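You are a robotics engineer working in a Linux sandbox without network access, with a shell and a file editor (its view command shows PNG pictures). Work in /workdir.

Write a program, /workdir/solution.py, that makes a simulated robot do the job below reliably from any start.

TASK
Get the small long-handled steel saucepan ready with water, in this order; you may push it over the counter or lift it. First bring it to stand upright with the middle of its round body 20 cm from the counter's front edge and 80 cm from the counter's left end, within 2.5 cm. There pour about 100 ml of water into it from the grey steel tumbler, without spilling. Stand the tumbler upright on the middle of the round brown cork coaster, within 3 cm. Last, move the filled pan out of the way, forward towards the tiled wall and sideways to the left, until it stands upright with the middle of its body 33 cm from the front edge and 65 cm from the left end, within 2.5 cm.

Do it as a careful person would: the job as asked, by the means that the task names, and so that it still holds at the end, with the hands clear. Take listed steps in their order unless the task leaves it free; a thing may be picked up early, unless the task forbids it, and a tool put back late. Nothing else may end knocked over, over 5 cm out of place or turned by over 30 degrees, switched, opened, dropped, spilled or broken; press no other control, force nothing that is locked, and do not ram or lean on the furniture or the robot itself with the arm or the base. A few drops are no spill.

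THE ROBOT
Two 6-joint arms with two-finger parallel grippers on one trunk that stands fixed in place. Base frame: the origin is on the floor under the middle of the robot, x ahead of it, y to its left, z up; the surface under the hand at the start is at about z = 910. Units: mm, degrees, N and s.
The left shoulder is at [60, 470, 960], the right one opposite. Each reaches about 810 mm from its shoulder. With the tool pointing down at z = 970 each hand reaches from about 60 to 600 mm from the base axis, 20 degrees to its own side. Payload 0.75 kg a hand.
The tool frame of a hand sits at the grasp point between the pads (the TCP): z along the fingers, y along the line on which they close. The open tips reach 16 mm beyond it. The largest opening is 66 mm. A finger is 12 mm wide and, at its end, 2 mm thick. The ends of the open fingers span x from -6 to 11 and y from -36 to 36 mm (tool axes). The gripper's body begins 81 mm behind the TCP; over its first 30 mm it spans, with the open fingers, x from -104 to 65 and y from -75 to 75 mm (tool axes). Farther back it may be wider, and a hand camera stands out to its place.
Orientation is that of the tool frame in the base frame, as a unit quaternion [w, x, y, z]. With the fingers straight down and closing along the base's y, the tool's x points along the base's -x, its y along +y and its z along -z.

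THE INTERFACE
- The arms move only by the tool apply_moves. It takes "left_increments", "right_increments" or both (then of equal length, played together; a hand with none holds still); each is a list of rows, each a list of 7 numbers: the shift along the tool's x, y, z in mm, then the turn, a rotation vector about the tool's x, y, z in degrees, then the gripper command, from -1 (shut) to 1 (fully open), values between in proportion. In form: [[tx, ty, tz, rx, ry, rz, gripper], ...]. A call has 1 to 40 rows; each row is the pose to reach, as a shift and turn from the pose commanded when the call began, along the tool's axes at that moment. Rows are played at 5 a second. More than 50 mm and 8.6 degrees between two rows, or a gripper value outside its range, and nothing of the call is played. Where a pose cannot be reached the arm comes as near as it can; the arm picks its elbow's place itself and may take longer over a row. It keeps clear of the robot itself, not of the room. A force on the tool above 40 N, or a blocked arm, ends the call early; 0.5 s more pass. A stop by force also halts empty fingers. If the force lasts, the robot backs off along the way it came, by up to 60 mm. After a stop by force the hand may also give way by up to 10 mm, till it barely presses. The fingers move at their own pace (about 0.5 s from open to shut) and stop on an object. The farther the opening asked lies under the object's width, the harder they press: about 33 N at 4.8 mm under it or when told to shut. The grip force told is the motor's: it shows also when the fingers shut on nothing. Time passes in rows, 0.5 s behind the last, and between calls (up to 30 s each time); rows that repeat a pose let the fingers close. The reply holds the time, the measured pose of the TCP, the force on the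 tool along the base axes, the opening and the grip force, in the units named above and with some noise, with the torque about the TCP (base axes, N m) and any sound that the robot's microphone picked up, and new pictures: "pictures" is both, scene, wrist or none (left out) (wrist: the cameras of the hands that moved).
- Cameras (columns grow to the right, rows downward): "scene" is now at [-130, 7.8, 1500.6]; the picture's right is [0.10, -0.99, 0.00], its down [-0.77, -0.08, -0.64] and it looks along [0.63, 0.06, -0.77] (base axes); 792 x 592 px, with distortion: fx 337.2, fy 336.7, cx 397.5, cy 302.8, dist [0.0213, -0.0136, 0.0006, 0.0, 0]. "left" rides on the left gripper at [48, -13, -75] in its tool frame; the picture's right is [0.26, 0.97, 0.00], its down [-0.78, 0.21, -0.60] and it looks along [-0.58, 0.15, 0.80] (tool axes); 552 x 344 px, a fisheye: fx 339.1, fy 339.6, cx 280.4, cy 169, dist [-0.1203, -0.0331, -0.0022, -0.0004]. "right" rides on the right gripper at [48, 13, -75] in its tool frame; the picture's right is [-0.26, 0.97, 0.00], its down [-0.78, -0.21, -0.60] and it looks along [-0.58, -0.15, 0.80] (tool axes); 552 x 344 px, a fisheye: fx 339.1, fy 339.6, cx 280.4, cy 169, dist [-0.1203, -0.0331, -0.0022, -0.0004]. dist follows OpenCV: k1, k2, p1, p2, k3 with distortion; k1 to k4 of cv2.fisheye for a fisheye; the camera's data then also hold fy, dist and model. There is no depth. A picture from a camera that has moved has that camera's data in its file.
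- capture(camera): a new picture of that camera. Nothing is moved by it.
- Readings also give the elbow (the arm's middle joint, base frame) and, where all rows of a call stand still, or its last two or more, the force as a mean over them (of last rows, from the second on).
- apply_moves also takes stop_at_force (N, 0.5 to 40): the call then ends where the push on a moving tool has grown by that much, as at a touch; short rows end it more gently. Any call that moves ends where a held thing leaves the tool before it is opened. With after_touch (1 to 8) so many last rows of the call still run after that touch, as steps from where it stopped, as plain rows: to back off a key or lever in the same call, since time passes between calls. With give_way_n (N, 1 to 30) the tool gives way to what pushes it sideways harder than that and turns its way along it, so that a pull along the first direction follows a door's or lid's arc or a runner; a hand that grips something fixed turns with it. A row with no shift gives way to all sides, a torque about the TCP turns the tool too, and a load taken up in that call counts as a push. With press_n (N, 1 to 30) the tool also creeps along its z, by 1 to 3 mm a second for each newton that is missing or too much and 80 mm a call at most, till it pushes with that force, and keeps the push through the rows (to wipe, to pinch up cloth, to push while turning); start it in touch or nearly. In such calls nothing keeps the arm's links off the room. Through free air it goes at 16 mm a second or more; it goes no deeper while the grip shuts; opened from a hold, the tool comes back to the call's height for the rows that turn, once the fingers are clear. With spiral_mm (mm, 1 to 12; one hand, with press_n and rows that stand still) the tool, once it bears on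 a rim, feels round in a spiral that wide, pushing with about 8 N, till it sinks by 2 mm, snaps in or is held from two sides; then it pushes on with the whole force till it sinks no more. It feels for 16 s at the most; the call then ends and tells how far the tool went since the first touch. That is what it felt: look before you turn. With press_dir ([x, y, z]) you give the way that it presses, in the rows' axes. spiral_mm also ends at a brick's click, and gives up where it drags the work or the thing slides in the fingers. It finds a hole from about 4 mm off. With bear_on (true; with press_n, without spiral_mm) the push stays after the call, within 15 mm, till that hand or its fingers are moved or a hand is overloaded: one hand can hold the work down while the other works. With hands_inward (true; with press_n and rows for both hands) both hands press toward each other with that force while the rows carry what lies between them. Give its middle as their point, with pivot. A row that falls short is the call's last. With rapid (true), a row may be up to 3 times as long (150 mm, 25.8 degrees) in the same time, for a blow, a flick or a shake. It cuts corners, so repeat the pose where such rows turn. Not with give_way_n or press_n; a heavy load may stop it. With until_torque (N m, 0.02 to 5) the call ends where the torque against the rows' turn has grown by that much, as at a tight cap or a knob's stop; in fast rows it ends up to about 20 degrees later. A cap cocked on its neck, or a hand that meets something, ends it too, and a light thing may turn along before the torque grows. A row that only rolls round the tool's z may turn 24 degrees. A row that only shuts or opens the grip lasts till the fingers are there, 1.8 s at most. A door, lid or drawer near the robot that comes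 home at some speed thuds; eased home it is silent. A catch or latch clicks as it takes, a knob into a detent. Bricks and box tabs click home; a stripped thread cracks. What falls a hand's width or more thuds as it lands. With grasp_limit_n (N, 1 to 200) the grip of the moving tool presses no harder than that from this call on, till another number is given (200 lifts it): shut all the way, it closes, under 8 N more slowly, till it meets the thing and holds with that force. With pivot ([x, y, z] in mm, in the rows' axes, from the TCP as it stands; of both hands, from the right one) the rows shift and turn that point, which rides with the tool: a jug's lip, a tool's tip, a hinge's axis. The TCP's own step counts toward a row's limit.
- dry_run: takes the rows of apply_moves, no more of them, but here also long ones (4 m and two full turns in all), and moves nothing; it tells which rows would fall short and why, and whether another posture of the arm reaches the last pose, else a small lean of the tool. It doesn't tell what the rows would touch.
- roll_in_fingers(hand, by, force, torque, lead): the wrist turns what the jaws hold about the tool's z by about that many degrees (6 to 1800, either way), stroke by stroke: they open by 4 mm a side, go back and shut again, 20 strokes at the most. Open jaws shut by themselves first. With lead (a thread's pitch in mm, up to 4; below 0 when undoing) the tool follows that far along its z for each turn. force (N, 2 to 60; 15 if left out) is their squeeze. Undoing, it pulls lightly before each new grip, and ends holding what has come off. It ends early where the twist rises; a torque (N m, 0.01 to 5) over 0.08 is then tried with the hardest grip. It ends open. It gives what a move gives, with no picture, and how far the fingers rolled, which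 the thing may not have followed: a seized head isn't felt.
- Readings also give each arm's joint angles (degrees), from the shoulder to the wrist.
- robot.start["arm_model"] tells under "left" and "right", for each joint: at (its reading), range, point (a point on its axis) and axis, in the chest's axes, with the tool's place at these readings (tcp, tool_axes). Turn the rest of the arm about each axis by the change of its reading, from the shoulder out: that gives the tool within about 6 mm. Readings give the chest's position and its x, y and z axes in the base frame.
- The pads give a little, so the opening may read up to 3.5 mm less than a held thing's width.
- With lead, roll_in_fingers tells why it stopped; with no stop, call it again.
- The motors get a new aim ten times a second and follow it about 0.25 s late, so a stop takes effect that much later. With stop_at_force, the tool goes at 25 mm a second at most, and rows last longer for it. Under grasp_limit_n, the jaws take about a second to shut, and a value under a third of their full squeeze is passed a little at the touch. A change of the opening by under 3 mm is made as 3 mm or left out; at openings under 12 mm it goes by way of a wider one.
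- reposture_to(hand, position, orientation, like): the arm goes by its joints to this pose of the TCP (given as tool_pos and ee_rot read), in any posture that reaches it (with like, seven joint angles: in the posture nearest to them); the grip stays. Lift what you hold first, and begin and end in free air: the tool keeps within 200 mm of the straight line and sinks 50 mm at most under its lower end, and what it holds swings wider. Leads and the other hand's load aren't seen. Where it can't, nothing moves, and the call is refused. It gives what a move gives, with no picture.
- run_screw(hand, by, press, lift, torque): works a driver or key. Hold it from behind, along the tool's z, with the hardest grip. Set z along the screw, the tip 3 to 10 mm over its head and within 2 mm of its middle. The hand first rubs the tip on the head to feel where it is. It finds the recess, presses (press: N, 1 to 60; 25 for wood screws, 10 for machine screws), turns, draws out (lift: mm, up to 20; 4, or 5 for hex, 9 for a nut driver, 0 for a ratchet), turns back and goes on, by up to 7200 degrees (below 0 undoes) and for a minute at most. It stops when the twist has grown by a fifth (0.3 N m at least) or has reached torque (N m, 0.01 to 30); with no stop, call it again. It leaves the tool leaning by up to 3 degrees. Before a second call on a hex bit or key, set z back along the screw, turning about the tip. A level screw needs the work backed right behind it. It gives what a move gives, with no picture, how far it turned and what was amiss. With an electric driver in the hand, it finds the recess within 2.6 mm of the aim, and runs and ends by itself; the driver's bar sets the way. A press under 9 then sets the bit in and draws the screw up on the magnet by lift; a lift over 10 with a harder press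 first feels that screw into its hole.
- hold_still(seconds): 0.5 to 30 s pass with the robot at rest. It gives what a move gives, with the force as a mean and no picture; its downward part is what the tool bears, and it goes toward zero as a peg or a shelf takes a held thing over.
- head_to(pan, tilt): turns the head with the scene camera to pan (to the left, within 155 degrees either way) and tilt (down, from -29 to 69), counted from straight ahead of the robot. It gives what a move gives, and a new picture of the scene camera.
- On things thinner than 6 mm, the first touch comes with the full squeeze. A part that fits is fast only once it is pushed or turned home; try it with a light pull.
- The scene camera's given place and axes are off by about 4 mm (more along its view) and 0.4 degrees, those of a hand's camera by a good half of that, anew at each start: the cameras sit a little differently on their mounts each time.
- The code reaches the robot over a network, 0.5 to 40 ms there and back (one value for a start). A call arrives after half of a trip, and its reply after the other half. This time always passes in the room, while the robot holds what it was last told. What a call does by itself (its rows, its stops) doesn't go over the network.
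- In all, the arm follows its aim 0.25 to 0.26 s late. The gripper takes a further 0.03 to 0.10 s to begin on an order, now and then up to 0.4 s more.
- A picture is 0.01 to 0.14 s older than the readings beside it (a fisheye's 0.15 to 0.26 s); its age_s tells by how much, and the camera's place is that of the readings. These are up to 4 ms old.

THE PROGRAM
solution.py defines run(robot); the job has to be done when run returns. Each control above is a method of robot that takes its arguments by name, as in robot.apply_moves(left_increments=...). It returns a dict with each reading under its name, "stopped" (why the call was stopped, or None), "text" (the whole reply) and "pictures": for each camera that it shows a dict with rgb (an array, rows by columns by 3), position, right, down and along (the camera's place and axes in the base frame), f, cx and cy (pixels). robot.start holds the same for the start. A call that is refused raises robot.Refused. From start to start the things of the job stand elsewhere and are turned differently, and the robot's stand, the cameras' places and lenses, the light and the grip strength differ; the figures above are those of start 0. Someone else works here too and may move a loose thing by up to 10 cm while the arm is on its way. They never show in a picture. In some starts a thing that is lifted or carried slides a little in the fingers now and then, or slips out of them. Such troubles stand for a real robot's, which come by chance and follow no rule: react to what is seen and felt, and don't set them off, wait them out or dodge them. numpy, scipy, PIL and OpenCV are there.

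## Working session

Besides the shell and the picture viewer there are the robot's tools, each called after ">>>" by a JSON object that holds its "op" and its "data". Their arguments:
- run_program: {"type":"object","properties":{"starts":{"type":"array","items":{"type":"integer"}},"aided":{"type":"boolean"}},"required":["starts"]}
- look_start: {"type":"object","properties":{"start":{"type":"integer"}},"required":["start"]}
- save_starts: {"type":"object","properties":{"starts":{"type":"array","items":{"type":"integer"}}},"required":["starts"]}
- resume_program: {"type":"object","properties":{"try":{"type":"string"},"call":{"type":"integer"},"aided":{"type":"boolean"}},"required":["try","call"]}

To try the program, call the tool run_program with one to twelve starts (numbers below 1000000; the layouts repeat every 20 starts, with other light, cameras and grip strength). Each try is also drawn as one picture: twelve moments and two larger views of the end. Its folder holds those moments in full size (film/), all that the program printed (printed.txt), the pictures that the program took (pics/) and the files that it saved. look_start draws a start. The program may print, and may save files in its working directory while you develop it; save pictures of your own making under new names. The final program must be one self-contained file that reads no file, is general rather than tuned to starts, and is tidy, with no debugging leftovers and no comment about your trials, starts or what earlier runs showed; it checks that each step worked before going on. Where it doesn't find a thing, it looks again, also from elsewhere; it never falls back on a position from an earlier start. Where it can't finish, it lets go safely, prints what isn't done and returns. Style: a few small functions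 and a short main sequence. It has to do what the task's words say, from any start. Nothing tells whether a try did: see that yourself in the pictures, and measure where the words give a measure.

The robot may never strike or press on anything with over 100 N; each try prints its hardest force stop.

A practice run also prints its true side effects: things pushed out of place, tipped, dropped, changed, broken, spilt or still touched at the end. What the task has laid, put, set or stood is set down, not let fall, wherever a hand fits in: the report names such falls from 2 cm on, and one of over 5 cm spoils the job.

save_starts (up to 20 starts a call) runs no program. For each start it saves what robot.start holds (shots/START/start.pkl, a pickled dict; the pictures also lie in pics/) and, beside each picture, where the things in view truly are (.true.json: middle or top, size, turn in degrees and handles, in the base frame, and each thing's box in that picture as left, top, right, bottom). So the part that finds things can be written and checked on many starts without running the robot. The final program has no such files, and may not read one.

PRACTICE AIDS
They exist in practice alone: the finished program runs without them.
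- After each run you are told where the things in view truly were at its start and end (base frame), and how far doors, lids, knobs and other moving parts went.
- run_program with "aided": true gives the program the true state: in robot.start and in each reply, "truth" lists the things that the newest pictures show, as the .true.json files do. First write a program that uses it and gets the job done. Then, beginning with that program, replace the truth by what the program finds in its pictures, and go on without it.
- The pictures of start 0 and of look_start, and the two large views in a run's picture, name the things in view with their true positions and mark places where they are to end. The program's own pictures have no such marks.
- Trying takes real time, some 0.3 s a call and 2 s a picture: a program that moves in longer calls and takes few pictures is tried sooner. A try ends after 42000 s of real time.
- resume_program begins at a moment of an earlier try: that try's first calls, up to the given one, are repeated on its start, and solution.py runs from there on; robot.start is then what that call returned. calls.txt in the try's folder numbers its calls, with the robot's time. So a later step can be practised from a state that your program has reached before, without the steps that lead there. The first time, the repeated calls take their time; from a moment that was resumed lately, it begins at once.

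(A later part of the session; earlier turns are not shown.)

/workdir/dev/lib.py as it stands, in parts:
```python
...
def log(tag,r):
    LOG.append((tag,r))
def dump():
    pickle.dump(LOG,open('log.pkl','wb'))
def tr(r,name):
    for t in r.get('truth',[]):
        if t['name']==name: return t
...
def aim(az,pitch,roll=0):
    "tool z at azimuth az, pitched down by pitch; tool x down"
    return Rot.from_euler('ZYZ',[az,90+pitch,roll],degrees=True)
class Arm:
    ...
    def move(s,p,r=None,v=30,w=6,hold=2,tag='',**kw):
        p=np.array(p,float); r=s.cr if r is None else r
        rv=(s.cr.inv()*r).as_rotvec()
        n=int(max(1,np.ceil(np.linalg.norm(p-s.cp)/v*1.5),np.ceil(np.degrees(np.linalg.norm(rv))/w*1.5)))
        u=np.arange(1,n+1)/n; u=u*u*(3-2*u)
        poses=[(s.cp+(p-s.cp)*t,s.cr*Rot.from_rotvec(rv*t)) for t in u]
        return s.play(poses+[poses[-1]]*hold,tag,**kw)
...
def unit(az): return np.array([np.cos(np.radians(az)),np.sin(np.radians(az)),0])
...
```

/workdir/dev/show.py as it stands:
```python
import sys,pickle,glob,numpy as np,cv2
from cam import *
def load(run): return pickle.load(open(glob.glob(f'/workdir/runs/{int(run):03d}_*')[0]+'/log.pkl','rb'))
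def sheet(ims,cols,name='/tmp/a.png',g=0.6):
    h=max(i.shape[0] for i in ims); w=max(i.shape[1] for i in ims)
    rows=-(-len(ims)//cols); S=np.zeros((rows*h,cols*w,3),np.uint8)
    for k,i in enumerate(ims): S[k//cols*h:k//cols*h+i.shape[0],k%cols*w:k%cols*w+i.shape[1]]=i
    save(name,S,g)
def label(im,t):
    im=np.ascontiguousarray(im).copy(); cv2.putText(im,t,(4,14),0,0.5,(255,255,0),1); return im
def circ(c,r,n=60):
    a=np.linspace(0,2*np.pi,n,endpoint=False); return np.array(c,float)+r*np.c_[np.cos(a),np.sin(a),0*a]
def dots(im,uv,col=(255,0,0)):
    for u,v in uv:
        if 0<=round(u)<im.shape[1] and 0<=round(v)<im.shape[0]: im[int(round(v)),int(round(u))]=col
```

```bash
cd /workdir/dev && cut -c1-230 ../runs/005_start0/printed.txt | head -34 | sed 's/.size.: \[76.0, 74.0, 93.0\], //'; python3 - <<'EOF'
from show import *
L=load(5); ims=[];sc=[]
D=dict(L)
for tag in ['in1','grip','over','pour-50','pour-70','pour-80']:
    r=D[tag]
    ims.append(label(r['pictures']['right']['rgb'],tag))
for tag in ['pour-60','pour-80','back']:
    r=D[tag]
    ims.append(label(cv2.resize(r['pictures']['scene']['rgb'][170:285,310:494],(552,344),interpolation=cv2.INTER_CUBIC),tag))
sheet(ims,3)
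EOF
```

```text
park       t=4.3 l p=[ 253.2  473.4 1176.3] err=[ 3.2  3.4 -3.7] rerr=[-0.8  0.6  0. ] q=[-1.8, -26.2, 0.0, 92.5, 0.9, 114.4, -1.5] F=[10.0, -0.7, 8.8] T=[0.13, 0.02, 0.11] op=65.9 gf=0.1 stop=None
top2       t=8.7 r p=[ 414.3 -179.4 1085.8] err=[ 1.4 -0.3 -1.2] rerr=[-0.5  0.1 -0.3] q=[39.5, 17.7, 0.0, 61.4, -0.4, 96.4, 0.2] F=[-15.4, -13.2, -11.7] T=[0.27, -0.25, -0.02] op=65.9 gf=0.0 stop=None
p30        t=12.4 r p=[ 353.1 -228.7  994.7] err=[ 2.   1.3 -5.3] rerr=[-1.1  0.9  0.2] q=[39.4, -19.1, 0.0, 142.3, -1.4, -1.8, 1.0] F=[10.4, 9.8, 0.0] T=[-0.19, 0.32, -0.04] op=65.9 gf=0.0 stop=None
[ 436. -160.  910.]
pre        t=13.9 r p=[ 380.2 -207.5  957.9] err=[-1.8 -3.  -2.1] rerr=[-0.8  0.5  0.1] q=[39.3, -6.9, 0.0, 139.8, -0.3, -12.0, -0.2] F=[-9.2, -7.7, 2.6] T=[-0.27, 0.27, 0.05] op=65.9 gf=0.1 stop=None
settle     t=15.0 r p=[ 384.2 -203.9  957.8] err=[ 0.4 -2.3  1.7] rerr=[-0.4 -0.3 -0.1] q=[39.5, -5.6, 0.0, 139.8, 0.9, -15.1, -1.0] F=[-0.5, -3.9, 6.9] T=[-0.35, 0.33, 0.04] op=65.9 gf=0.1 stop=None
settle     t=16.1 r p=[ 382.5 -203.3  954.5] err=[ 0.9 -1.1  2.2] rerr=[-0.2 -0.3 -0. ] q=[39.6, -5.4, 0.0, 139.8, -0.1, -14.6, 0.3] F=[-3.7, -4.1, 2.1] T=[0.17, -0.27, 0.07] op=65.9 gf=0.3 stop=None
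settle     t=17.2 r p=[ 382.4 -203.4  954.2] err=[1.3 0.  2.4] rerr=[ 0.1 -0.3 -0. ] q=[39.6, -5.3, 0.0, 139.9, -0.1, -14.6, 0.2] F=[1.5, 2.5, 4.5] T=[0.12, -0.03, -0.05] op=65.9 gf=0.1 stop=None
{'name': 'steel tumbler', 'centre': [436.0, -160.0, 957.0], 'yaw': -61.0, 'tilt': 0, 'foot_top_z': [910.0, 1003.0]}
in1        t=19.4 r p=[ 406.7 -183.2  951.1] err=[-1.4 -2.  -0.7] rerr=[-0.3 -0.   0.2] q=[39.5, 0.3, 0.0, 133.5, -0.9, -13.3, 0.7] F=[-11.2, -7.0, -0.5] T=[0.26, -0.22, -0.07] op=65.9 gf=0.1 stop=None
{'name': 'steel tumbler', 'centre': [436.0, -160.0, 957.0], 'yaw': -61.0, 'tilt': 0, 'foot_top_z': [910.0, 1003.0]}
in2        t=21.7 r p=[ 437.4 -158.5  952.9] err=[-2.3 -2.5 -1.8] rerr=[-0.5  0.1  0.1] q=[39.5, 6.2, 0.0, 125.0, -1.1, -10.7, 0.9] F=[-9.8, -8.5, -1.1] T=[0.19, -0.35, 0.02] op=65.9 gf=0.0 stop=None
{'name': 'steel tumbler', 'centre': [436.0, -160.0, 957.0], 'yaw': -61.0, 'tilt': 0, 'foot_top_z': [910.0, 1003.0]}
grip       t=23.4 r p=[ 437.8 -158.2  952.9] err=[-1.9 -2.2 -1.8] rerr=[-0.6  0.2  0.4] q=[39.4, 6.2, 0.0, 124.8, -2.2, -10.2, 1.8] F=[-10.5, -6.5, 0.1] T=[0.31, -0.24, -0.04] op=59.0 gf=33.2 stop=None
{'name': 'steel tumbler', 'centre': [438.0, -162.0, 957.0], 'yaw': -62.0, 'tilt': 0, 'foot_top_z': [910.0, 1004.0]}
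lift       t=25.6 r p=[ 438.1 -158.8  971.5] err=[ -1.6  -2.8 -23.2] rerr=[-2.1  2.1  0.2] q=[39.3, 3.7, 0.0, 122.0, -8.6, -2.6, 8.3] F=[2.3, 2.1, -10.7] T=[-0.02, 0.08, -0.06] op=59.2 gf=33.1 stop=None
{'name': 'steel tumbler', 'centre': [438.0, -162.0, 975.0], 'yaw': -62.0, 'tilt': 1, 'foot_top_z': [928.0, 1022.0]}
up         t=27.7 r p=[ 439.6 -155.9 1040.8] err=[ -0.1   0.1 -22.6] rerr=[-2.   1.9  0.1] q=[39.5, -2.4, 0.0, 114.5, 1.2, 10.9, -1.4] F=[0.9, 0.7, -12.7] T=[0.21, -0.31, 0.03] op=59.2 gf=33.0 stop=None
over       t=32.8 r p=[ 508.7  100.2 1051.6] err=[  1.6  -1.8 -11.8] rerr=[-1.4  0.5 -0.2] q=[51.9, 42.5, 0.0, 47.5, -0.6, 26.3, -19.9] F=[-17.9, -25.3, -9.4] T=[0.33, -0.16, 0.02] op=59.2 gf=33.5 stop=None
18.402850534177368 {'name': 'steel tumbler', 'centre': [509.0, 97.0, 1056.0], 'yaw': -41.0, 'tilt': 19, 'foot_top_z': [996.0, 1116.0]}
pour-40    t=36.6 r p=[ 513.4   98.  1041.7] err=[ -0.5   2.3 -13.7] rerr=[-1.3  0.6  0.2] q=[51.5, 42.9, 0.0, 48.7, -0.7, 24.8, -39.7] F=[4.8, 7.3, 2.8] T=[-0.12, -0.06, 0.0] op=59.2 gf=33.5 stop=None
35.65256523428922 {'name': 'steel tumbler', 'centre': [513.0, 95.0, 1046.0], 'yaw': -32.0, 'tilt': 35, 'foot_top_z': [982.0, 1109.0]} {'name': 'milk pan', 'centre': [444.0, 203.0, 959.0], 'size': [288.0
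pour-50    t=38.9 r p=[ 515.4   96.5 1043.2] err=[ -0.9   0.8 -11.5] rerr=[-1.5  0.5 -0. ] q=[51.3, 43.0, 0.0, 48.2, -1.1, 25.4, -49.5] F=[-8.9, -9.7, -0.9] T=[-0.37, 0.23, -0.01] op=59.2 gf=32.8 stop=None
44.289242722044214 {'name': 'steel tumbler', 'centre': [515.0, 93.0, 1047.0], 'yaw': -26.0, 'tilt': 44, 'foot_top_z': [985.0, 1110.0]} {'name': 'milk pan', 'centre': [444.0, 203.0, 959.0], 'size': [288.
pour-60    t=41.2 r p=[ 516.7   98.3 1042.2] err=[ -1.    1.3 -11.9] rerr=[-1.3  0.8  0.1] q=[51.3, 43.7, 0.0, 47.1, -0.6, 25.7, -59.6] F=[-19.6, -24.1, -7.0] T=[0.1, 0.13, -0.03] op=59.2 gf=33.1 stop=None
52.86091602570183 {'name': 'steel tumbler', 'centre': [516.0, 95.0, 1046.0], 'yaw': -19.0, 'tilt': 52, 'foot_top_z': [987.0, 1105.0]} {'name': 'milk pan', 'centre': [444.0, 203.0, 959.0], 'size': [288.0
pour-70    t=43.6 r p=[ 518.7  100.  1043.4] err=[  0.8   0.4 -10. ] rerr=[-1.2  0.6 -0.2] q=[51.3, 44.4, 0.0, 45.7, -0.8, 26.2, -69.5] F=[-4.2, -5.1, 1.9] T=[-0.29, 0.35, 0.04] op=59.0 gf=33.3 stop=None
61.33054552552092 {'name': 'steel tumbler', 'centre': [517.0, 97.0, 1047.0], 'yaw': -10.0, 'tilt': 60, 'foot_top_z': [989.0, 1104.0]} {'name': 'milk pan', 'centre': [444.0, 203.0, 959.0], 'size': [288.0
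pour-80    t=45.9 r p=[ 517.6  103.5 1046.6] err=[  0.7   0.5 -10.8] rerr=[-1.2  0.6  0. ] q=[51.5, 45.1, 0.0, 43.8, -0.3, 27.3, -80.0] F=[-15.5, -19.3, -5.6] T=[0.17, -0.09, 0.03] op=59.0 gf=32.9 stop=None
69.65922136621008 {'name': 'steel tumbler', 'centre': [516.0, 100.0, 1050.0], 'yaw': 6.0, 'tilt': 69, 'foot_top_z': [994.0, 1106.0]} {'name': 'milk pan', 'centre': [444.0, 203.0, 959.0], 'size': [288.0,
time_s: 45.9
left_tool_pos: [250.8, 473.3, 1176.9]
left_ee_rot: [-0.003, 0.0, 1.0, -0.008]
left_wrist_force: [2.3, 0.0, 1.4]
```

View /tmp/a.png

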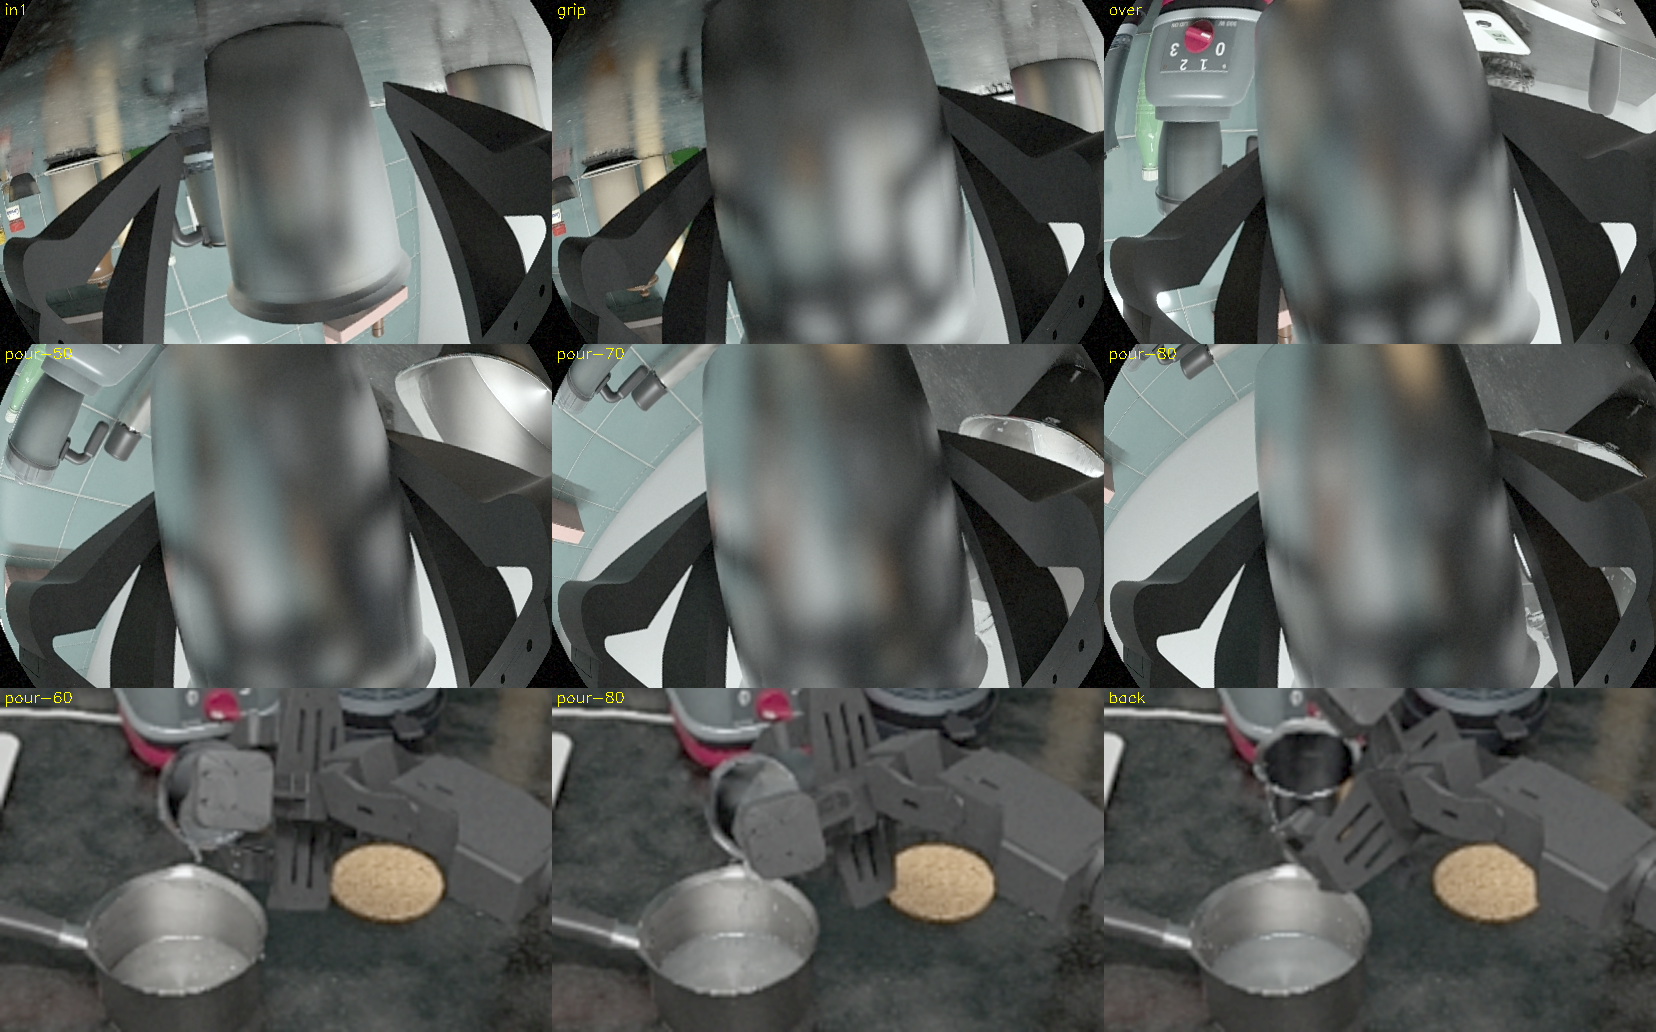

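```bash
cd /workdir/dev && cat > e4.py <<'EOF'
def run(robot):
    import builtins
    pr=builtins.print
    f=open('out.txt','w'); globals()['print']=lambda *a: pr(*a,file=f)
    try: go(robot)
    finally: dump(); f.close()
def go(robot):
    log('start',robot.start)
    R=Arm(robot,'right'); L=Arm(robot,'left')
    L.move([240,470,1170],aim(0,90),tag='park')
    R.move([260,-470,1170],aim(0,90),tag='park')
    log('left',robot.head_to(pan=30,tilt=38))
    r=robot.head_to(pan=8,tilt=42); log('mid',r)
    T=np.array(tr(r,'steel tumbler')['centre']); T[2]=910
    c=np.array(tr(r,'granite counter')['top']); G1=c+[-190,150,0]
    az=R.az(T); d=unit(az)
    r=R.move(T-d*60+Z*200,aim(az,80),tag='top1',pictures='wrist')
    T=np.array(tr(r,'steel tumbler')['centre']); T[2]=910
    az=R.az(T); d=unit(az)
    far=np.linalg.norm((T-R.shoulder)[:2])>570
    r=R.move(T-d*(45 if far else 20)+Z*150,aim(az,80 if far else 90),tag='top2',pictures='both')
    T=np.array(tr(r,'steel tumbler')['centre']); T[2]=910
    az=R.az(T); d=unit(az)
    r=R.move(T-d*80+Z*130,aim(az,65),tag='p65',pictures='wrist')
    T=np.array(tr(r,'steel tumbler')['centre']); T[2]=910
    az=R.az(T); d=unit(az)
    r=R.move(T-d*110+Z*65,aim(az,30),tag='s110',pictures='wrist')
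    T=np.array(tr(r,'steel tumbler')['centre']); T[2]=910
    az=R.az(T); d=unit(az)
    r=R.move(T-d*65+Z*46,aim(az,30),tag='s65',pictures='wrist')
    r=R.move(T-d*100+Z*200,aim(az,30),tag='up',pictures='wrist')
    p=G1-unit(R.az(G1)+90)*70+Z*170
    R.move(p,aim(R.az(p),25),tag='r0',pictures='wrist')
    R.move(p,aim(R.az(p),25,-45),tag='r45',pictures='wrist')
    R.move(p,aim(R.az(p),25,-85),tag='r85',pictures='wrist')
    R.move(p,aim(R.az(p),25,0),tag='r0b',pictures='wrist')
EOF
cat lib.py e4.py > ../solution.py
```

```text
(no output)
```

>>> {"op": "run_program", "data": {"starts": [1,2,3,5,6,7,10,11,13,15,17,18], "aided": true}}

```text
start 1: the program ran to its end; ended at 39 s after 14 calls; force stops 0; side effects: none; picture: runs/006_start1/film.png
truly, at the start (base frame, mm): milk pan middle [371.0, 202.0, 959.0], turned 90.0 degrees; granite counter top [620.0, -50.0, 910.0], turned -90.0 degrees; steel tumbler middle [393.0, -10.0, 957.0], turned 166.0 degrees; coaster middle [579.0, -166.0, 913.0], turned -28.0 degrees; teaspoon middle [605.0, -355.0, 918.0], turned 6.0 degrees; tea strainer middle [635.0, -520.0, 934.0], turned -2.0 degrees
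truly, at the end (base frame, mm): milk pan middle [371.0, 202.0, 959.0], turned 90.0 degrees; granite counter top [620.0, -50.0, 910.0], turned -90.0 degrees; steel tumbler middle [393.0, -10.0, 957.0], turned 166.0 degrees; coaster middle [579.0, -166.0, 913.0], turned -28.0 degrees; grinder dial middle [702.0, 181.0, 982.0], turned to 0.0 degrees (shut 0.0, open 144.0); kettle switch middle [743.0, 2.0, 948.0], turned to 0.0 degrees (shut 0.0, open 14.0); kettle lid middle [835.0, 35.0, 1105.0], turned to -0.0 degrees (shut 0.0, open 82.0); grinder jar middle [769.0, 239.0, 1109.0], turned 115.0 degrees; grinder jar lid middle [779.0, 218.0, 1172.0], turned 115.0 degrees; kettle middle [831.0, 8.0, 1014.0], turned -98.0 degrees; mixer grinder middle [779.0, 218.0, 988.0], turned -65.0 degrees; kitchen scale tare button middle [528.0, 409.0, 929.0], slid to -0.0 (shut 0.0, open 2.0); kettle base middle [836.0, 39.0, 921.0], turned -98.0 degrees; kitchen scale middle [610.0, 470.0, 919.0], turned -86.0 degrees; teaspoon middle [605.0, -355.0, 918.0], turned 6.0 degrees
truly, parts that move: kitchen scale tare button slides from 0 (shut) to 2 (open) mm: -0 at the start, -0 to -0 on the way, -0 at the end; kettle switch turns from 0 (shut) to 14 (open) degrees: 0 at the start, 0 to 0 on the way, 0 at the end; grinder dial turns from 0 (shut) to 144 (open) degrees: 0 at the start, 0 to 0 on the way, 0 at the end; kettle lid turns from 0 (shut) to 82 (open) degrees: -0 at the start, -0 to -0 on the way, -0 at the end

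start 2: the program ran to its end; ended at 38 s after 14 calls; force stops 0; side effects: none; picture: runs/006_start2/film.png
truly, at the start (base frame, mm): milk pan middle [372.0, 292.0, 959.0], turned 90.0 degrees; granite counter top [620.0, -150.0, 910.0], turned -90.0 degrees; steel tumbler middle [358.0, -249.0, 957.0], turned 127.0 degrees; coaster middle [640.0, -165.0, 913.0], turned 99.0 degrees; kitchen scale tare button middle [528.0, 309.0, 929.0], slid to -0.0 (shut 0.0, open 2.0); teaspoon middle [605.0, -455.0, 918.0], turned 6.0 degrees; kitchen scale middle [610.0, 370.0, 919.0], turned -86.0 degrees
truly, at the end (base frame, mm): milk pan middle [372.0, 292.0, 959.0], turned 90.0 degrees; granite counter top [620.0, -150.0, 910.0], turned -90.0 degrees; steel tumbler middle [358.0, -249.0, 957.0], turned 127.0 degrees; coaster middle [640.0, -165.0, 913.0], turned 99.0 degrees; grinder dial middle [702.0, 81.0, 982.0], turned to 0.0 degrees (shut 0.0, open 144.0); kettle switch middle [743.0, -98.0, 948.0], turned to 0.0 degrees (shut 0.0, open 14.0); grinder jar middle [769.0, 139.0, 1109.0], turned 115.0 degrees; mixer grinder middle [779.0, 118.0, 988.0], turned -65.0 degrees; grinder jar lid middle [779.0, 118.0, 1172.0], turned 115.0 degrees; kettle lid middle [835.0, -65.0, 1105.0], turned to -0.0 degrees (shut 0.0, open 82.0); kettle middle [831.0, -92.0, 1014.0], turned -98.0 degrees; kettle base middle [836.0, -61.0, 921.0], turned -98.0 degrees; kitchen scale tare button middle [528.0, 309.0, 929.0], slid to -0.0 (shut 0.0, open 2.0); mortar middle [590.0, 610.0, 955.0], turned -90.0 degrees
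truly, parts that move: kitchen scale tare button slides from 0 (shut) to 2 (open) mm: -0 at the start, -0 to -0 on the way, -0 at the end; kettle switch turns from 0 (shut) to 14 (open) degrees: 0 at the start, 0 to 0 on the way, 0 at the end; grinder dial turns from 0 (shut) to 144 (open) degrees: 0 at the start, 0 to 0 on the way, 0 at the end; kettle lid turns from 0 (shut) to 82 (open) degrees: -0 at the start, -0 to -0 on the way, -0 at the end

start 3: the program ran to its end; ended at 42 s after 14 calls; force stops 0; side effects: none; picture: runs/006_start3/film.png
truly, at the start (base frame, mm): milk pan middle [363.0, 160.0, 959.0], turned 90.0 degrees; granite counter top [620.0, -150.0, 910.0], turned -90.0 degrees; steel tumbler middle [380.0, -168.0, 957.0], turned -67.0 degrees; coaster middle [623.0, -189.0, 913.0], turned 119.0 degrees; kitchen scale tare button middle [528.0, 309.0, 929.0], slid to -0.0 (shut 0.0, open 2.0)
truly, at the end (base frame, mm): milk pan middle [363.0, 160.0, 959.0], turned 90.0 degrees; granite counter top [620.0, -150.0, 910.0], turned -90.0 degrees; steel tumbler middle [380.0, -168.0, 957.0], turned -67.0 degrees; coaster middle [623.0, -189.0, 913.0], turned 119.0 degrees; grinder dial middle [702.0, 81.0, 982.0], turned to 0.0 degrees (shut 0.0, open 144.0); kettle switch middle [743.0, -98.0, 948.0], turned to 0.0 degrees (shut 0.0, open 14.0); grinder jar middle [770.0, 139.0, 1109.0], turned 115.0 degrees; grinder jar lid middle [780.0, 117.0, 1172.0], turned 115.0 degrees; kettle lid middle [835.0, -65.0, 1105.0], turned to -0.0 degrees (shut 0.0, open 82.0); mixer grinder middle [780.0, 117.0, 988.0], turned -65.0 degrees; kettle middle [831.0, -93.0, 1014.0], turned -98.0 degrees; kettle base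 middle [835.0, -61.0, 921.0], turned -98.0 degrees; kitchen scale tare button middle [528.0, 309.0, 929.0], slid to -0.0 (shut 0.0, open 2.0); mortar middle [590.0, 610.0, 955.0], turned -90.0 degrees
truly, parts that move: kitchen scale tare button slides from 0 (shut) to 2 (open) mm: -0 at the start, -0 to -0 on the way, -0 at the end; kettle switch turns from 0 (shut) to 14 (open) degrees: 0 at the start, 0 to 0 on the way, 0 at the end; grinder dial turns from 0 (shut) to 144 (open) degrees: 0 at the start, 0 to 0 on the way, 0 at the end; kettle lid turns from 0 (shut) to 82 (open) degrees: -0 at the start, -0 to -0 on the way, -0 at the end

start 5: the program ran to its end; ended at 39 s after 14 calls; force stops 0; side effects: none; picture: runs/006_start5/film.png
truly, at the start (base frame, mm): milk pan middle [550.0, 170.0, 959.0], turned 90.0 degrees; granite counter top [670.0, -100.0, 910.0], turned -90.0 degrees; steel tumbler middle [486.0, -269.0, 957.0], turned -37.0 degrees; coaster middle [716.0, -111.0, 913.0], turned 75.0 degrees
truly, at the end (base frame, mm): milk pan middle [550.0, 170.0, 959.0], turned 90.0 degrees; granite counter top [670.0, -100.0, 910.0], turned -90.0 degrees; steel tumbler middle [486.0, -269.0, 957.0], turned -37.0 degrees; coaster middle [716.0, -111.0, 913.0], turned 75.0 degrees; grinder dial middle [752.0, 131.0, 982.0], turned to 0.0 degrees (shut 0.0, open 144.0); kettle switch middle [793.0, -48.0, 948.0], turned to 0.0 degrees (shut 0.0, open 14.0); grinder jar middle [819.0, 189.0, 1109.0], turned 115.0 degrees; mixer grinder middle [829.0, 168.0, 988.0], turned -65.0 degrees; kettle lid middle [885.0, -15.0, 1105.0], turned to -0.0 degrees (shut 0.0, open 82.0); grinder jar lid middle [829.0,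 168.0, 1172.0], turned 115.0 degrees; kettle middle [881.0, -42.0, 1014.0], turned -98.0 degrees; kettle base middle [886.0, -11.0, 921.0], turned -98.0 degrees; kitchen scale tare button middle [578.0, 359.0, 929.0], slid to -0.0 (shut 0.0, open 2.0)
truly, parts that move: kitchen scale tare button slides from 0 (shut) to 2 (open) mm: -0 at the start, -0 to -0 on the way, -0 at the end; kettle switch turns from 0 (shut) to 14 (open) degrees: 0 at the start, 0 to 0 on the way, 0 at the end; grinder dial turns from 0 (shut) to 144 (open) degrees: 0 at the start, 0 to 0 on the way, 0 at the end; kettle lid turns from 0 (shut) to 82 (open) degrees: -0 at the start, -0 to -0 on the way, -0 at the end

start 6: the program ran to its end; ended at 39 s after 14 calls; force stops 0; side effects: none; picture: runs/006_start6/film.png
truly, at the start (base frame, mm): milk pan middle [430.0, 194.0, 959.0], turned 90.0 degrees; granite counter top [670.0, -200.0, 910.0], turned -90.0 degrees; steel tumbler middle [387.0, -247.0, 957.0], turned 158.0 degrees; coaster middle [716.0, -258.0, 913.0], turned -152.0 degrees; mortar middle [640.0, 560.0, 955.0], turned -90.0 degrees; kitchen scale tare button middle [578.0, 259.0, 929.0], slid to -0.0 (shut 0.0, open 2.0)
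truly, at the end (base frame, mm): milk pan middle [430.0, 194.0, 959.0], turned 90.0 degrees; granite counter top [670.0, -200.0, 910.0], turned -90.0 degrees; steel tumbler middle [387.0, -247.0, 957.0], turned 158.0 degrees; coaster middle [716.0, -258.0, 913.0], turned -152.0 degrees; grinder dial middle [752.0, 31.0, 982.0], turned to 0.0 degrees (shut 0.0, open 144.0); kettle switch middle [793.0, -148.0, 948.0], turned to 0.0 degrees (shut 0.0, open 14.0); grinder jar middle [819.0, 89.0, 1109.0], turned 115.0 degrees; kettle lid middle [885.0, -115.0, 1105.0], turned to -0.0 degrees (shut 0.0, open 82.0); grinder jar lid middle [829.0, 68.0, 1172.0], turned 115.0 degrees; mixer grinder middle [829.0, 68.0, 988.0], turned -65.0 degrees; kettle middle [881.0, -142.0, 1014.0], turned -98.0 degrees; kettle base middle [886.0, -111.0, 921.0], turned -98.0 degrees; kitchen scale tare button middle [578.0, 259.0, 929.0], slid to -0.0 (shut 0.0, open 2.0)
truly, parts that move: kitchen scale tare button slides from 0 (shut) to 2 (open) mm: -0 at the start, -0 to -0 on the way, -0 at the end; grinder dial turns from 0 (shut) to 144 (open) degrees: 0 at the start, 0 to 0 on the way, 0 at the end; kettle switch turns from 0 (shut) to 14 (open) degrees: 0 at the start, 0 to 0 on the way, 0 at the end; kettle lid turns from 0 (shut) to 82 (open) degrees: -0 at the start, -0 to -0 on the way, -0 at the end

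start 7: the program ran to its end; ended at 36 s after 14 calls; force stops 0; side effects: none; picture: runs/006_start7/film.png
truly, at the start (base frame, mm): milk pan middle [432.0, 365.0, 959.0], turned 90.0 degrees; granite counter top [670.0, 0.0, 910.0], turned -90.0 degrees; steel tumbler middle [505.0, -160.0, 957.0], turned 30.0 degrees; coaster middle [634.0, -130.0, 913.0], turned -167.0 degrees; kitchen scale tare button middle [578.0, 459.0, 929.0], slid to -0.0 (shut 0.0, open 2.0)
truly, at the end (base frame, mm): milk pan middle [432.0, 365.0, 959.0], turned 90.0 degrees; granite counter top [670.0, 0.0, 910.0], turned -90.0 degrees; steel tumbler middle [505.0, -160.0, 957.0], turned 30.0 degrees; coaster middle [634.0, -130.0, 913.0], turned -167.0 degrees; grinder dial middle [752.0, 231.0, 982.0], turned to 0.0 degrees (shut 0.0, open 144.0); kettle switch middle [793.0, 52.0, 948.0], turned to 0.0 degrees (shut 0.0, open 14.0); mixer grinder middle [829.0, 268.0, 988.0], turned -65.0 degrees; grinder jar middle [819.0, 289.0, 1109.0], turned 115.0 degrees; kettle middle [881.0, 58.0, 1014.0], turned -98.0 degrees; kettle lid middle [885.0, 85.0, 1105.0], turned to -0.0 degrees (shut 0.0, open 82.0); grinder jar lid middle [829.0, 268.0, 1172.0], turned 115.0 degrees; kettle base middle [886.0, 89.0, 921.0], turned -98.0 degrees; kitchen scale tare button middle [578.0, 459.0, 929.0], slid to -0.0 (shut 0.0, open 2.0); kitchen scale middle [660.0, 520.0, 919.0], turned -86.0 degrees
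truly, parts that move: kitchen scale tare button slides from 0 (shut) to 2 (open) mm: -0 at the start, -0 to -0 on the way, -0 at the end; kettle switch turns from 0 (shut) to 14 (open) degrees: 0 at the start, 0 to 0 on the way, 0 at the end; grinder dial turns from 0 (shut) to 144 (open) degrees: 0 at the start, 0 to 0 on the way, 0 at the end; kettle lid turns from 0 (shut) to 82 (open) degrees: -0 at the start, -0 to -0 on the way, -0 at the end

start 10: the program ran to its end; ended at 37 s after 14 calls; force stops 0; side effects: none; picture: runs/006_start10/film.png
truly, at the start (base frame, mm): milk pan middle [345.0, 213.0, 959.0], turned 90.0 degrees; granite counter top [670.0, -200.0, 910.0], turned -90.0 degrees; steel tumbler middle [495.0, -350.0, 957.0], turned 103.0 degrees; coaster middle [505.0, -237.0, 913.0], turned -86.0 degrees; mortar middle [640.0, 560.0, 955.0], turned -90.0 degrees; kitchen scale tare button middle [578.0, 259.0, 929.0], slid to -0.0 (shut 0.0, open 2.0)
truly, at the end (base frame, mm): milk pan middle [345.0, 213.0, 959.0], turned 90.0 degrees; granite counter top [670.0, -200.0, 910.0], turned -90.0 degrees; steel tumbler middle [504.0, -341.0, 957.0], turned 73.0 degrees; coaster middle [505.0, -237.0, 913.0], turned -86.0 degrees; grinder dial middle [752.0, 31.0, 982.0], turned to 0.0 degrees (shut 0.0, open 144.0); kettle switch middle [793.0, -148.0, 948.0], turned to 0.0 degrees (shut 0.0, open 14.0); mixer grinder middle [829.0, 68.0, 988.0], turned -65.0 degrees; kettle middle [881.0, -142.0, 1014.0], turned -98.0 degrees; kettle base middle [886.0, -111.0, 921.0], turned -98.0 degrees; grinder jar middle [819.0, 89.0, 1109.0], turned 115.0 degrees; kettle lid middle [885.0, -115.0, 1105.0], turned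 to -0.0 degrees (shut 0.0, open 82.0); kitchen scale tare button middle [578.0, 259.0, 929.0], slid to -0.0 (shut 0.0, open 2.0); grinder jar lid middle [829.0, 68.0, 1172.0], turned 115.0 degrees; black dish middle [868.0, -374.0, 917.0], turned -99.0 degrees; teaspoon middle [655.0, -505.0, 918.0], turned 6.0 degrees; kitchen scale middle [660.0, 320.0, 919.0], turned -86.0 degrees
truly, parts that move: kitchen scale tare button slides from 0 (shut) to 2 (open) mm: -0 at the start, -0 to -0 on the way, -0 at the end; kettle switch turns from 0 (shut) to 14 (open) degrees: 0 at the start, 0 to 0 on the way, 0 at the end; grinder dial turns from 0 (shut) to 144 (open) degrees: 0 at the start, 0 to 0 on the way, 0 at the end; kettle lid turns from 0 (shut) to 82 (open) degrees: -0 at the start, -0 to -0 on the way, -0 at the end

start 11: the program ran to its end; ended at 38 s after 14 calls; force stops 0; side effects: none; picture: runs/006_start11/film.png
truly, at the start (base frame, mm): milk pan middle [308.0, 189.0, 959.0], turned 90.0 degrees; granite counter top [620.0, -250.0, 910.0], turned -90.0 degrees; steel tumbler middle [404.0, -365.0, 957.0], turned 105.0 degrees; coaster middle [639.0, -232.0, 913.0], turned -100.0 degrees; mortar middle [590.0, 510.0, 955.0], turned -90.0 degrees; kitchen scale tare button middle [528.0, 209.0, 929.0], slid to -0.0 (shut 0.0, open 2.0); pestle middle [610.0, 625.0, 929.0], turned -2.0 degrees; top drawer middle [472.0, 390.0, 779.0], slid to 0.0 (shut 0.0, open 475.0)
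truly, at the end (base frame, mm): milk pan middle [308.0, 189.0, 959.0], turned 90.0 degrees; granite counter top [620.0, -250.0, 910.0], turned -90.0 degrees; steel tumbler middle [404.0, -365.0, 957.0], turned 105.0 degrees; coaster middle [639.0, -232.0, 913.0], turned -100.0 degrees; grinder dial middle [702.0, -19.0, 982.0], turned to 0.0 degrees (shut 0.0, open 144.0); kettle switch middle [743.0, -198.0, 948.0], turned to 0.0 degrees (shut 0.0, open 14.0); grinder jar middle [769.0, 39.0, 1109.0], turned 115.0 degrees; grinder jar lid middle [780.0, 17.0, 1172.0], turned 115.0 degrees; kettle lid middle [835.0, -165.0, 1105.0], turned to -0.0 degrees (shut 0.0, open 82.0); mixer grinder middle [780.0, 17.0, 988.0], turned -65.0 degrees; kettle middle [831.0, -193.0, 1014.0], turned -98.0 degrees; kettle base middle [835.0, -161.0, 921.0], turned -98.0 degrees; kitchen scale tare button middle [528.0, 209.0, 929.0], slid to -0.0 (shut 0.0, open 2.0); mortar middle [590.0, 510.0, 955.0], turned -90.0 degrees
truly, parts that move: kitchen scale tare button slides from 0 (shut) to 2 (open) mm: -0 at the start, -0 to -0 on the way, -0 at the end; top drawer slides from 0 (shut) to 475 (open) mm: 0 at the start, 0 to 0 on the way, 0 at the end; kettle switch turns from 0 (shut) to 14 (open) degrees: 0 at the start, 0 to 0 on the way, 0 at the end; grinder dial turns from 0 (shut) to 144 (open) degrees: 0 at the start, 0 to 0 on the way, 0 at the end; kettle lid turns from 0 (shut) to 82 (open) degrees: -0 at the start, -0 to -0 on the way, -0 at the end

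start 13: the program ran to its end; ended at 38 s after 14 calls; force stops 0; side effects: none; picture: runs/006_start13/film.png
truly, at the start (base frame, mm): milk pan middle [440.0, 95.0, 959.0], turned 90.0 degrees; granite counter top [720.0, -250.0, 910.0], turned -90.0 degrees; steel tumbler middle [426.0, -209.0, 957.0], turned -157.0 degrees; coaster middle [760.0, -234.0, 913.0], turned -36.0 degrees
truly, at the end (base frame, mm): milk pan middle [440.0, 95.0, 959.0], turned 90.0 degrees; granite counter top [720.0, -250.0, 910.0], turned -90.0 degrees; steel tumbler middle [426.0, -209.0, 957.0], turned -157.0 degrees; coaster middle [760.0, -234.0, 913.0], turned -36.0 degrees; grinder dial middle [802.0, -19.0, 982.0], turned to 0.0 degrees (shut 0.0, open 144.0); kettle switch middle [843.0, -198.0, 948.0], turned to 0.0 degrees (shut 0.0, open 14.0); grinder jar middle [869.0, 39.0, 1109.0], turned 115.0 degrees; grinder jar lid middle [880.0, 17.0, 1172.0], turned 115.0 degrees; kettle lid middle [935.0, -165.0, 1105.0], turned to -0.0 degrees (shut 0.0, open 82.0); mixer grinder middle [880.0, 17.0, 988.0], turned -65.0 degrees; kettle middle [931.0, -193.0, 1014.0], turned -98.0 degrees; kitchen scale tare button middle [628.0, 209.0, 929.0], slid to -0.0 (shut 0.0, open 2.0); kettle base middle [935.0, -161.0, 921.0], turned -98.0 degrees
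truly, parts that move: grinder dial turns from 0 (shut) to 144 (open) degrees: 0 at the start, 0 to 0 on the way, 0 at the end; kettle switch turns from 0 (shut) to 14 (open) degrees: 0 at the start, 0 to 0 on the way, 0 at the end; kettle lid turns from 0 (shut) to 82 (open) degrees: -0 at the start, -0 to -0 on the way, -0 at the end; kitchen scale tare button slides from 0 (shut) to 2 (open) mm: -0 at the start, -0 to -0 on the way, -0 at the end

start 15: the program ran to its end; ended at 38 s after 14 calls; force stops 0; side effects: none; picture: runs/006_start15/film.png
truly, at the start (base frame, mm): milk pan middle [408.0, 307.0, 959.0], turned 90.0 degrees; granite counter top [620.0, -100.0, 910.0], turned -90.0 degrees; steel tumbler middle [316.0, -100.0, 957.0], turned -37.0 degrees; coaster middle [573.0, -20.0, 913.0], turned 157.0 degrees; kitchen scale tare button middle [528.0, 359.0, 929.0], slid to -0.0 (shut 0.0, open 2.0); teaspoon middle [605.0, -405.0, 918.0], turned 6.0 degrees; tea strainer middle [635.0, -570.0, 934.0], turned -2.0 degrees
truly, at the end (base frame, mm): milk pan middle [408.0, 307.0, 959.0], turned 90.0 degrees; granite counter top [620.0, -100.0, 910.0], turned -90.0 degrees; steel tumbler middle [316.0, -100.0, 957.0], turned -37.0 degrees; coaster middle [573.0, -20.0, 913.0], turned 157.0 degrees; grinder dial middle [702.0, 131.0, 982.0], turned to 0.0 degrees (shut 0.0, open 144.0); kettle switch middle [743.0, -48.0, 948.0], turned to 0.0 degrees (shut 0.0, open 14.0); grinder jar middle [769.0, 189.0, 1109.0], turned 115.0 degrees; grinder jar lid middle [779.0, 168.0, 1172.0], turned 115.0 degrees; mixer grinder middle [779.0, 168.0, 988.0], turned -65.0 degrees; kettle lid middle [835.0, -15.0, 1105.0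], turned to -0.0 degrees (shut 0.0, open 82.0); kettle middle [831.0, -42.0, 1014.0], turned -98.0 degrees; kettle base middle [836.0, -11.0, 921.0], turned -98.0 degrees; kitchen scale tare button middle [528.0, 359.0, 929.0], slid to -0.0 (shut 0.0, open 2.0); kitchen scale middle [610.0, 420.0, 919.0], turned -86.0 degrees
truly, parts that move: kitchen scale tare button slides from 0 (shut) to 2 (open) mm: -0 at the start, -0 to -0 on the way, -0 at the end; grinder dial turns from 0 (shut) to 144 (open) degrees: 0 at the start, 0 to 0 on the way, 0 at the end; kettle switch turns from 0 (shut) to 14 (open) degrees: 0 at the start, 0 to 0 on the way, 0 at the end; kettle lid turns from 0 (shut) to 82 (open) degrees: -0 at the start, -0 to -0 on the way, -0 at the end

start 17: the program ran to its end; ended at 39 s after 14 calls; force stops 0; side effects: none; picture: runs/006_start17/film.png
truly, at the start (base frame, mm): milk pan middle [358.0, 253.0, 959.0], turned 90.0 degrees; granite counter top [620.0, 0.0, 910.0], turned -90.0 degrees; steel tumbler middle [352.0, 8.0, 957.0], turned -176.0 degrees; coaster middle [652.0, -100.0, 913.0], turned -8.0 degrees; tea strainer middle [635.0, -470.0, 934.0], turned -2.0 degrees; kitchen scale tare button middle [528.0, 459.0, 929.0], slid to -0.0 (shut 0.0, open 2.0); teaspoon middle [605.0, -305.0, 918.0], turned 6.0 degrees
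truly, at the end (base frame, mm): milk pan middle [358.0, 253.0, 959.0], turned 90.0 degrees; granite counter top [620.0, 0.0, 910.0], turned -90.0 degrees; steel tumbler middle [352.0, 8.0, 957.0], turned -176.0 degrees; coaster middle [652.0, -100.0, 913.0], turned -8.0 degrees; grinder dial middle [702.0, 231.0, 982.0], turned to 0.0 degrees (shut 0.0, open 144.0); kettle switch middle [743.0, 52.0, 948.0], turned to 0.0 degrees (shut 0.0, open 14.0); grinder jar middle [769.0, 289.0, 1109.0], turned 115.0 degrees; grinder jar lid middle [779.0, 268.0, 1172.0], turned 115.0 degrees; kettle lid middle [835.0, 85.0, 1105.0], turned to -0.0 degrees (shut 0.0, open 82.0); mixer grinder middle [779.0, 268.0, 988.0], turned -65.0 degrees; kettle middle [831.0, 58.0, 1014.0], turned -98.0 degrees; kitchen scale tare button middle [528.0, 459.0, 929.0], slid to -0.0 (shut 0.0, open 2.0); kettle base middle [836.0, 89.0, 921.0], turned -98.0 degrees; kitchen scale middle [610.0, 520.0, 919.0], turned -86.0 degrees
truly, parts that move: kitchen scale tare button slides from 0 (shut) to 2 (open) mm: -0 at the start, -0 to -0 on the way, -0 at the end; kettle switch turns from 0 (shut) to 14 (open) degrees: 0 at the start, 0 to 0 on the way, 0 at the end; grinder dial turns from 0 (shut) to 144 (open) degrees: 0 at the start, 0 to 0 on the way, 0 at the end; kettle lid turns from 0 (shut) to 82 (open) degrees: -0 at the start, -0 to -0 on the way, -0 at the end

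start 18: the program ran to its end; ended at 37 s after 14 calls; force stops 0; side effects: none; picture: runs/006_start18/film.png
truly, at the start (base frame, mm): milk pan middle [424.0, 447.0, 959.0], turned 90.0 degrees; granite counter top [670.0, 0.0, 910.0], turned -90.0 degrees; steel tumbler middle [567.0, -136.0, 957.0], turned 135.0 degrees; coaster middle [555.0, 6.0, 913.0], turned -88.0 degrees
truly, at the end (base frame, mm): milk pan middle [424.0, 447.0, 959.0], turned 90.0 degrees; granite counter top [670.0, 0.0, 910.0], turned -90.0 degrees; steel tumbler middle [567.0, -136.0, 957.0], turned 135.0 degrees; coaster middle [555.0, 6.0, 913.0], turned -88.0 degrees; grinder dial middle [752.0, 231.0, 982.0], turned to 0.0 degrees (shut 0.0, open 144.0); kettle switch middle [793.0, 52.0, 948.0], turned to 0.0 degrees (shut 0.0, open 14.0); mixer grinder middle [829.0, 268.0, 988.0], turned -65.0 degrees; kettle middle [881.0, 58.0, 1014.0], turned -98.0 degrees; grinder jar middle [819.0, 289.0, 1109.0], turned 115.0 degrees; kettle lid middle [885.0, 85.0, 1105.0], turned to -0.0 degrees (shut 0.0, open 82.0); kettle base middle [886.0, 89.0, 921.0], turned -98.0 degrees; grinder jar lid middle [829.0, 268.0, 1172.0], turned 115.0 degrees; kitchen scale tare button middle [578.0, 459.0, 929.0], slid to -0.0 (shut 0.0, open 2.0); teaspoon middle [655.0, -305.0, 918.0], turned 6.0 degrees; black dish middle [868.0, -174.0, 917.0], turned -99.0 degrees
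truly, parts that move: kitchen scale tare button slides from 0 (shut) to 2 (open) mm: -0 at the start, -0 to -0 on the way, -0 at the end; kettle switch turns from 0 (shut) to 14 (open) degrees: 0 at the start, 0 to 0 on the way, 0 at the end; grinder dial turns from 0 (shut) to 144 (open) degrees: 0 at the start, 0 to 0 on the way, 0 at the end; kettle lid turns from 0 (shut) to 82 (open) degrees: -0 at the start, -0 to -0 on the way, -0 at the end
```

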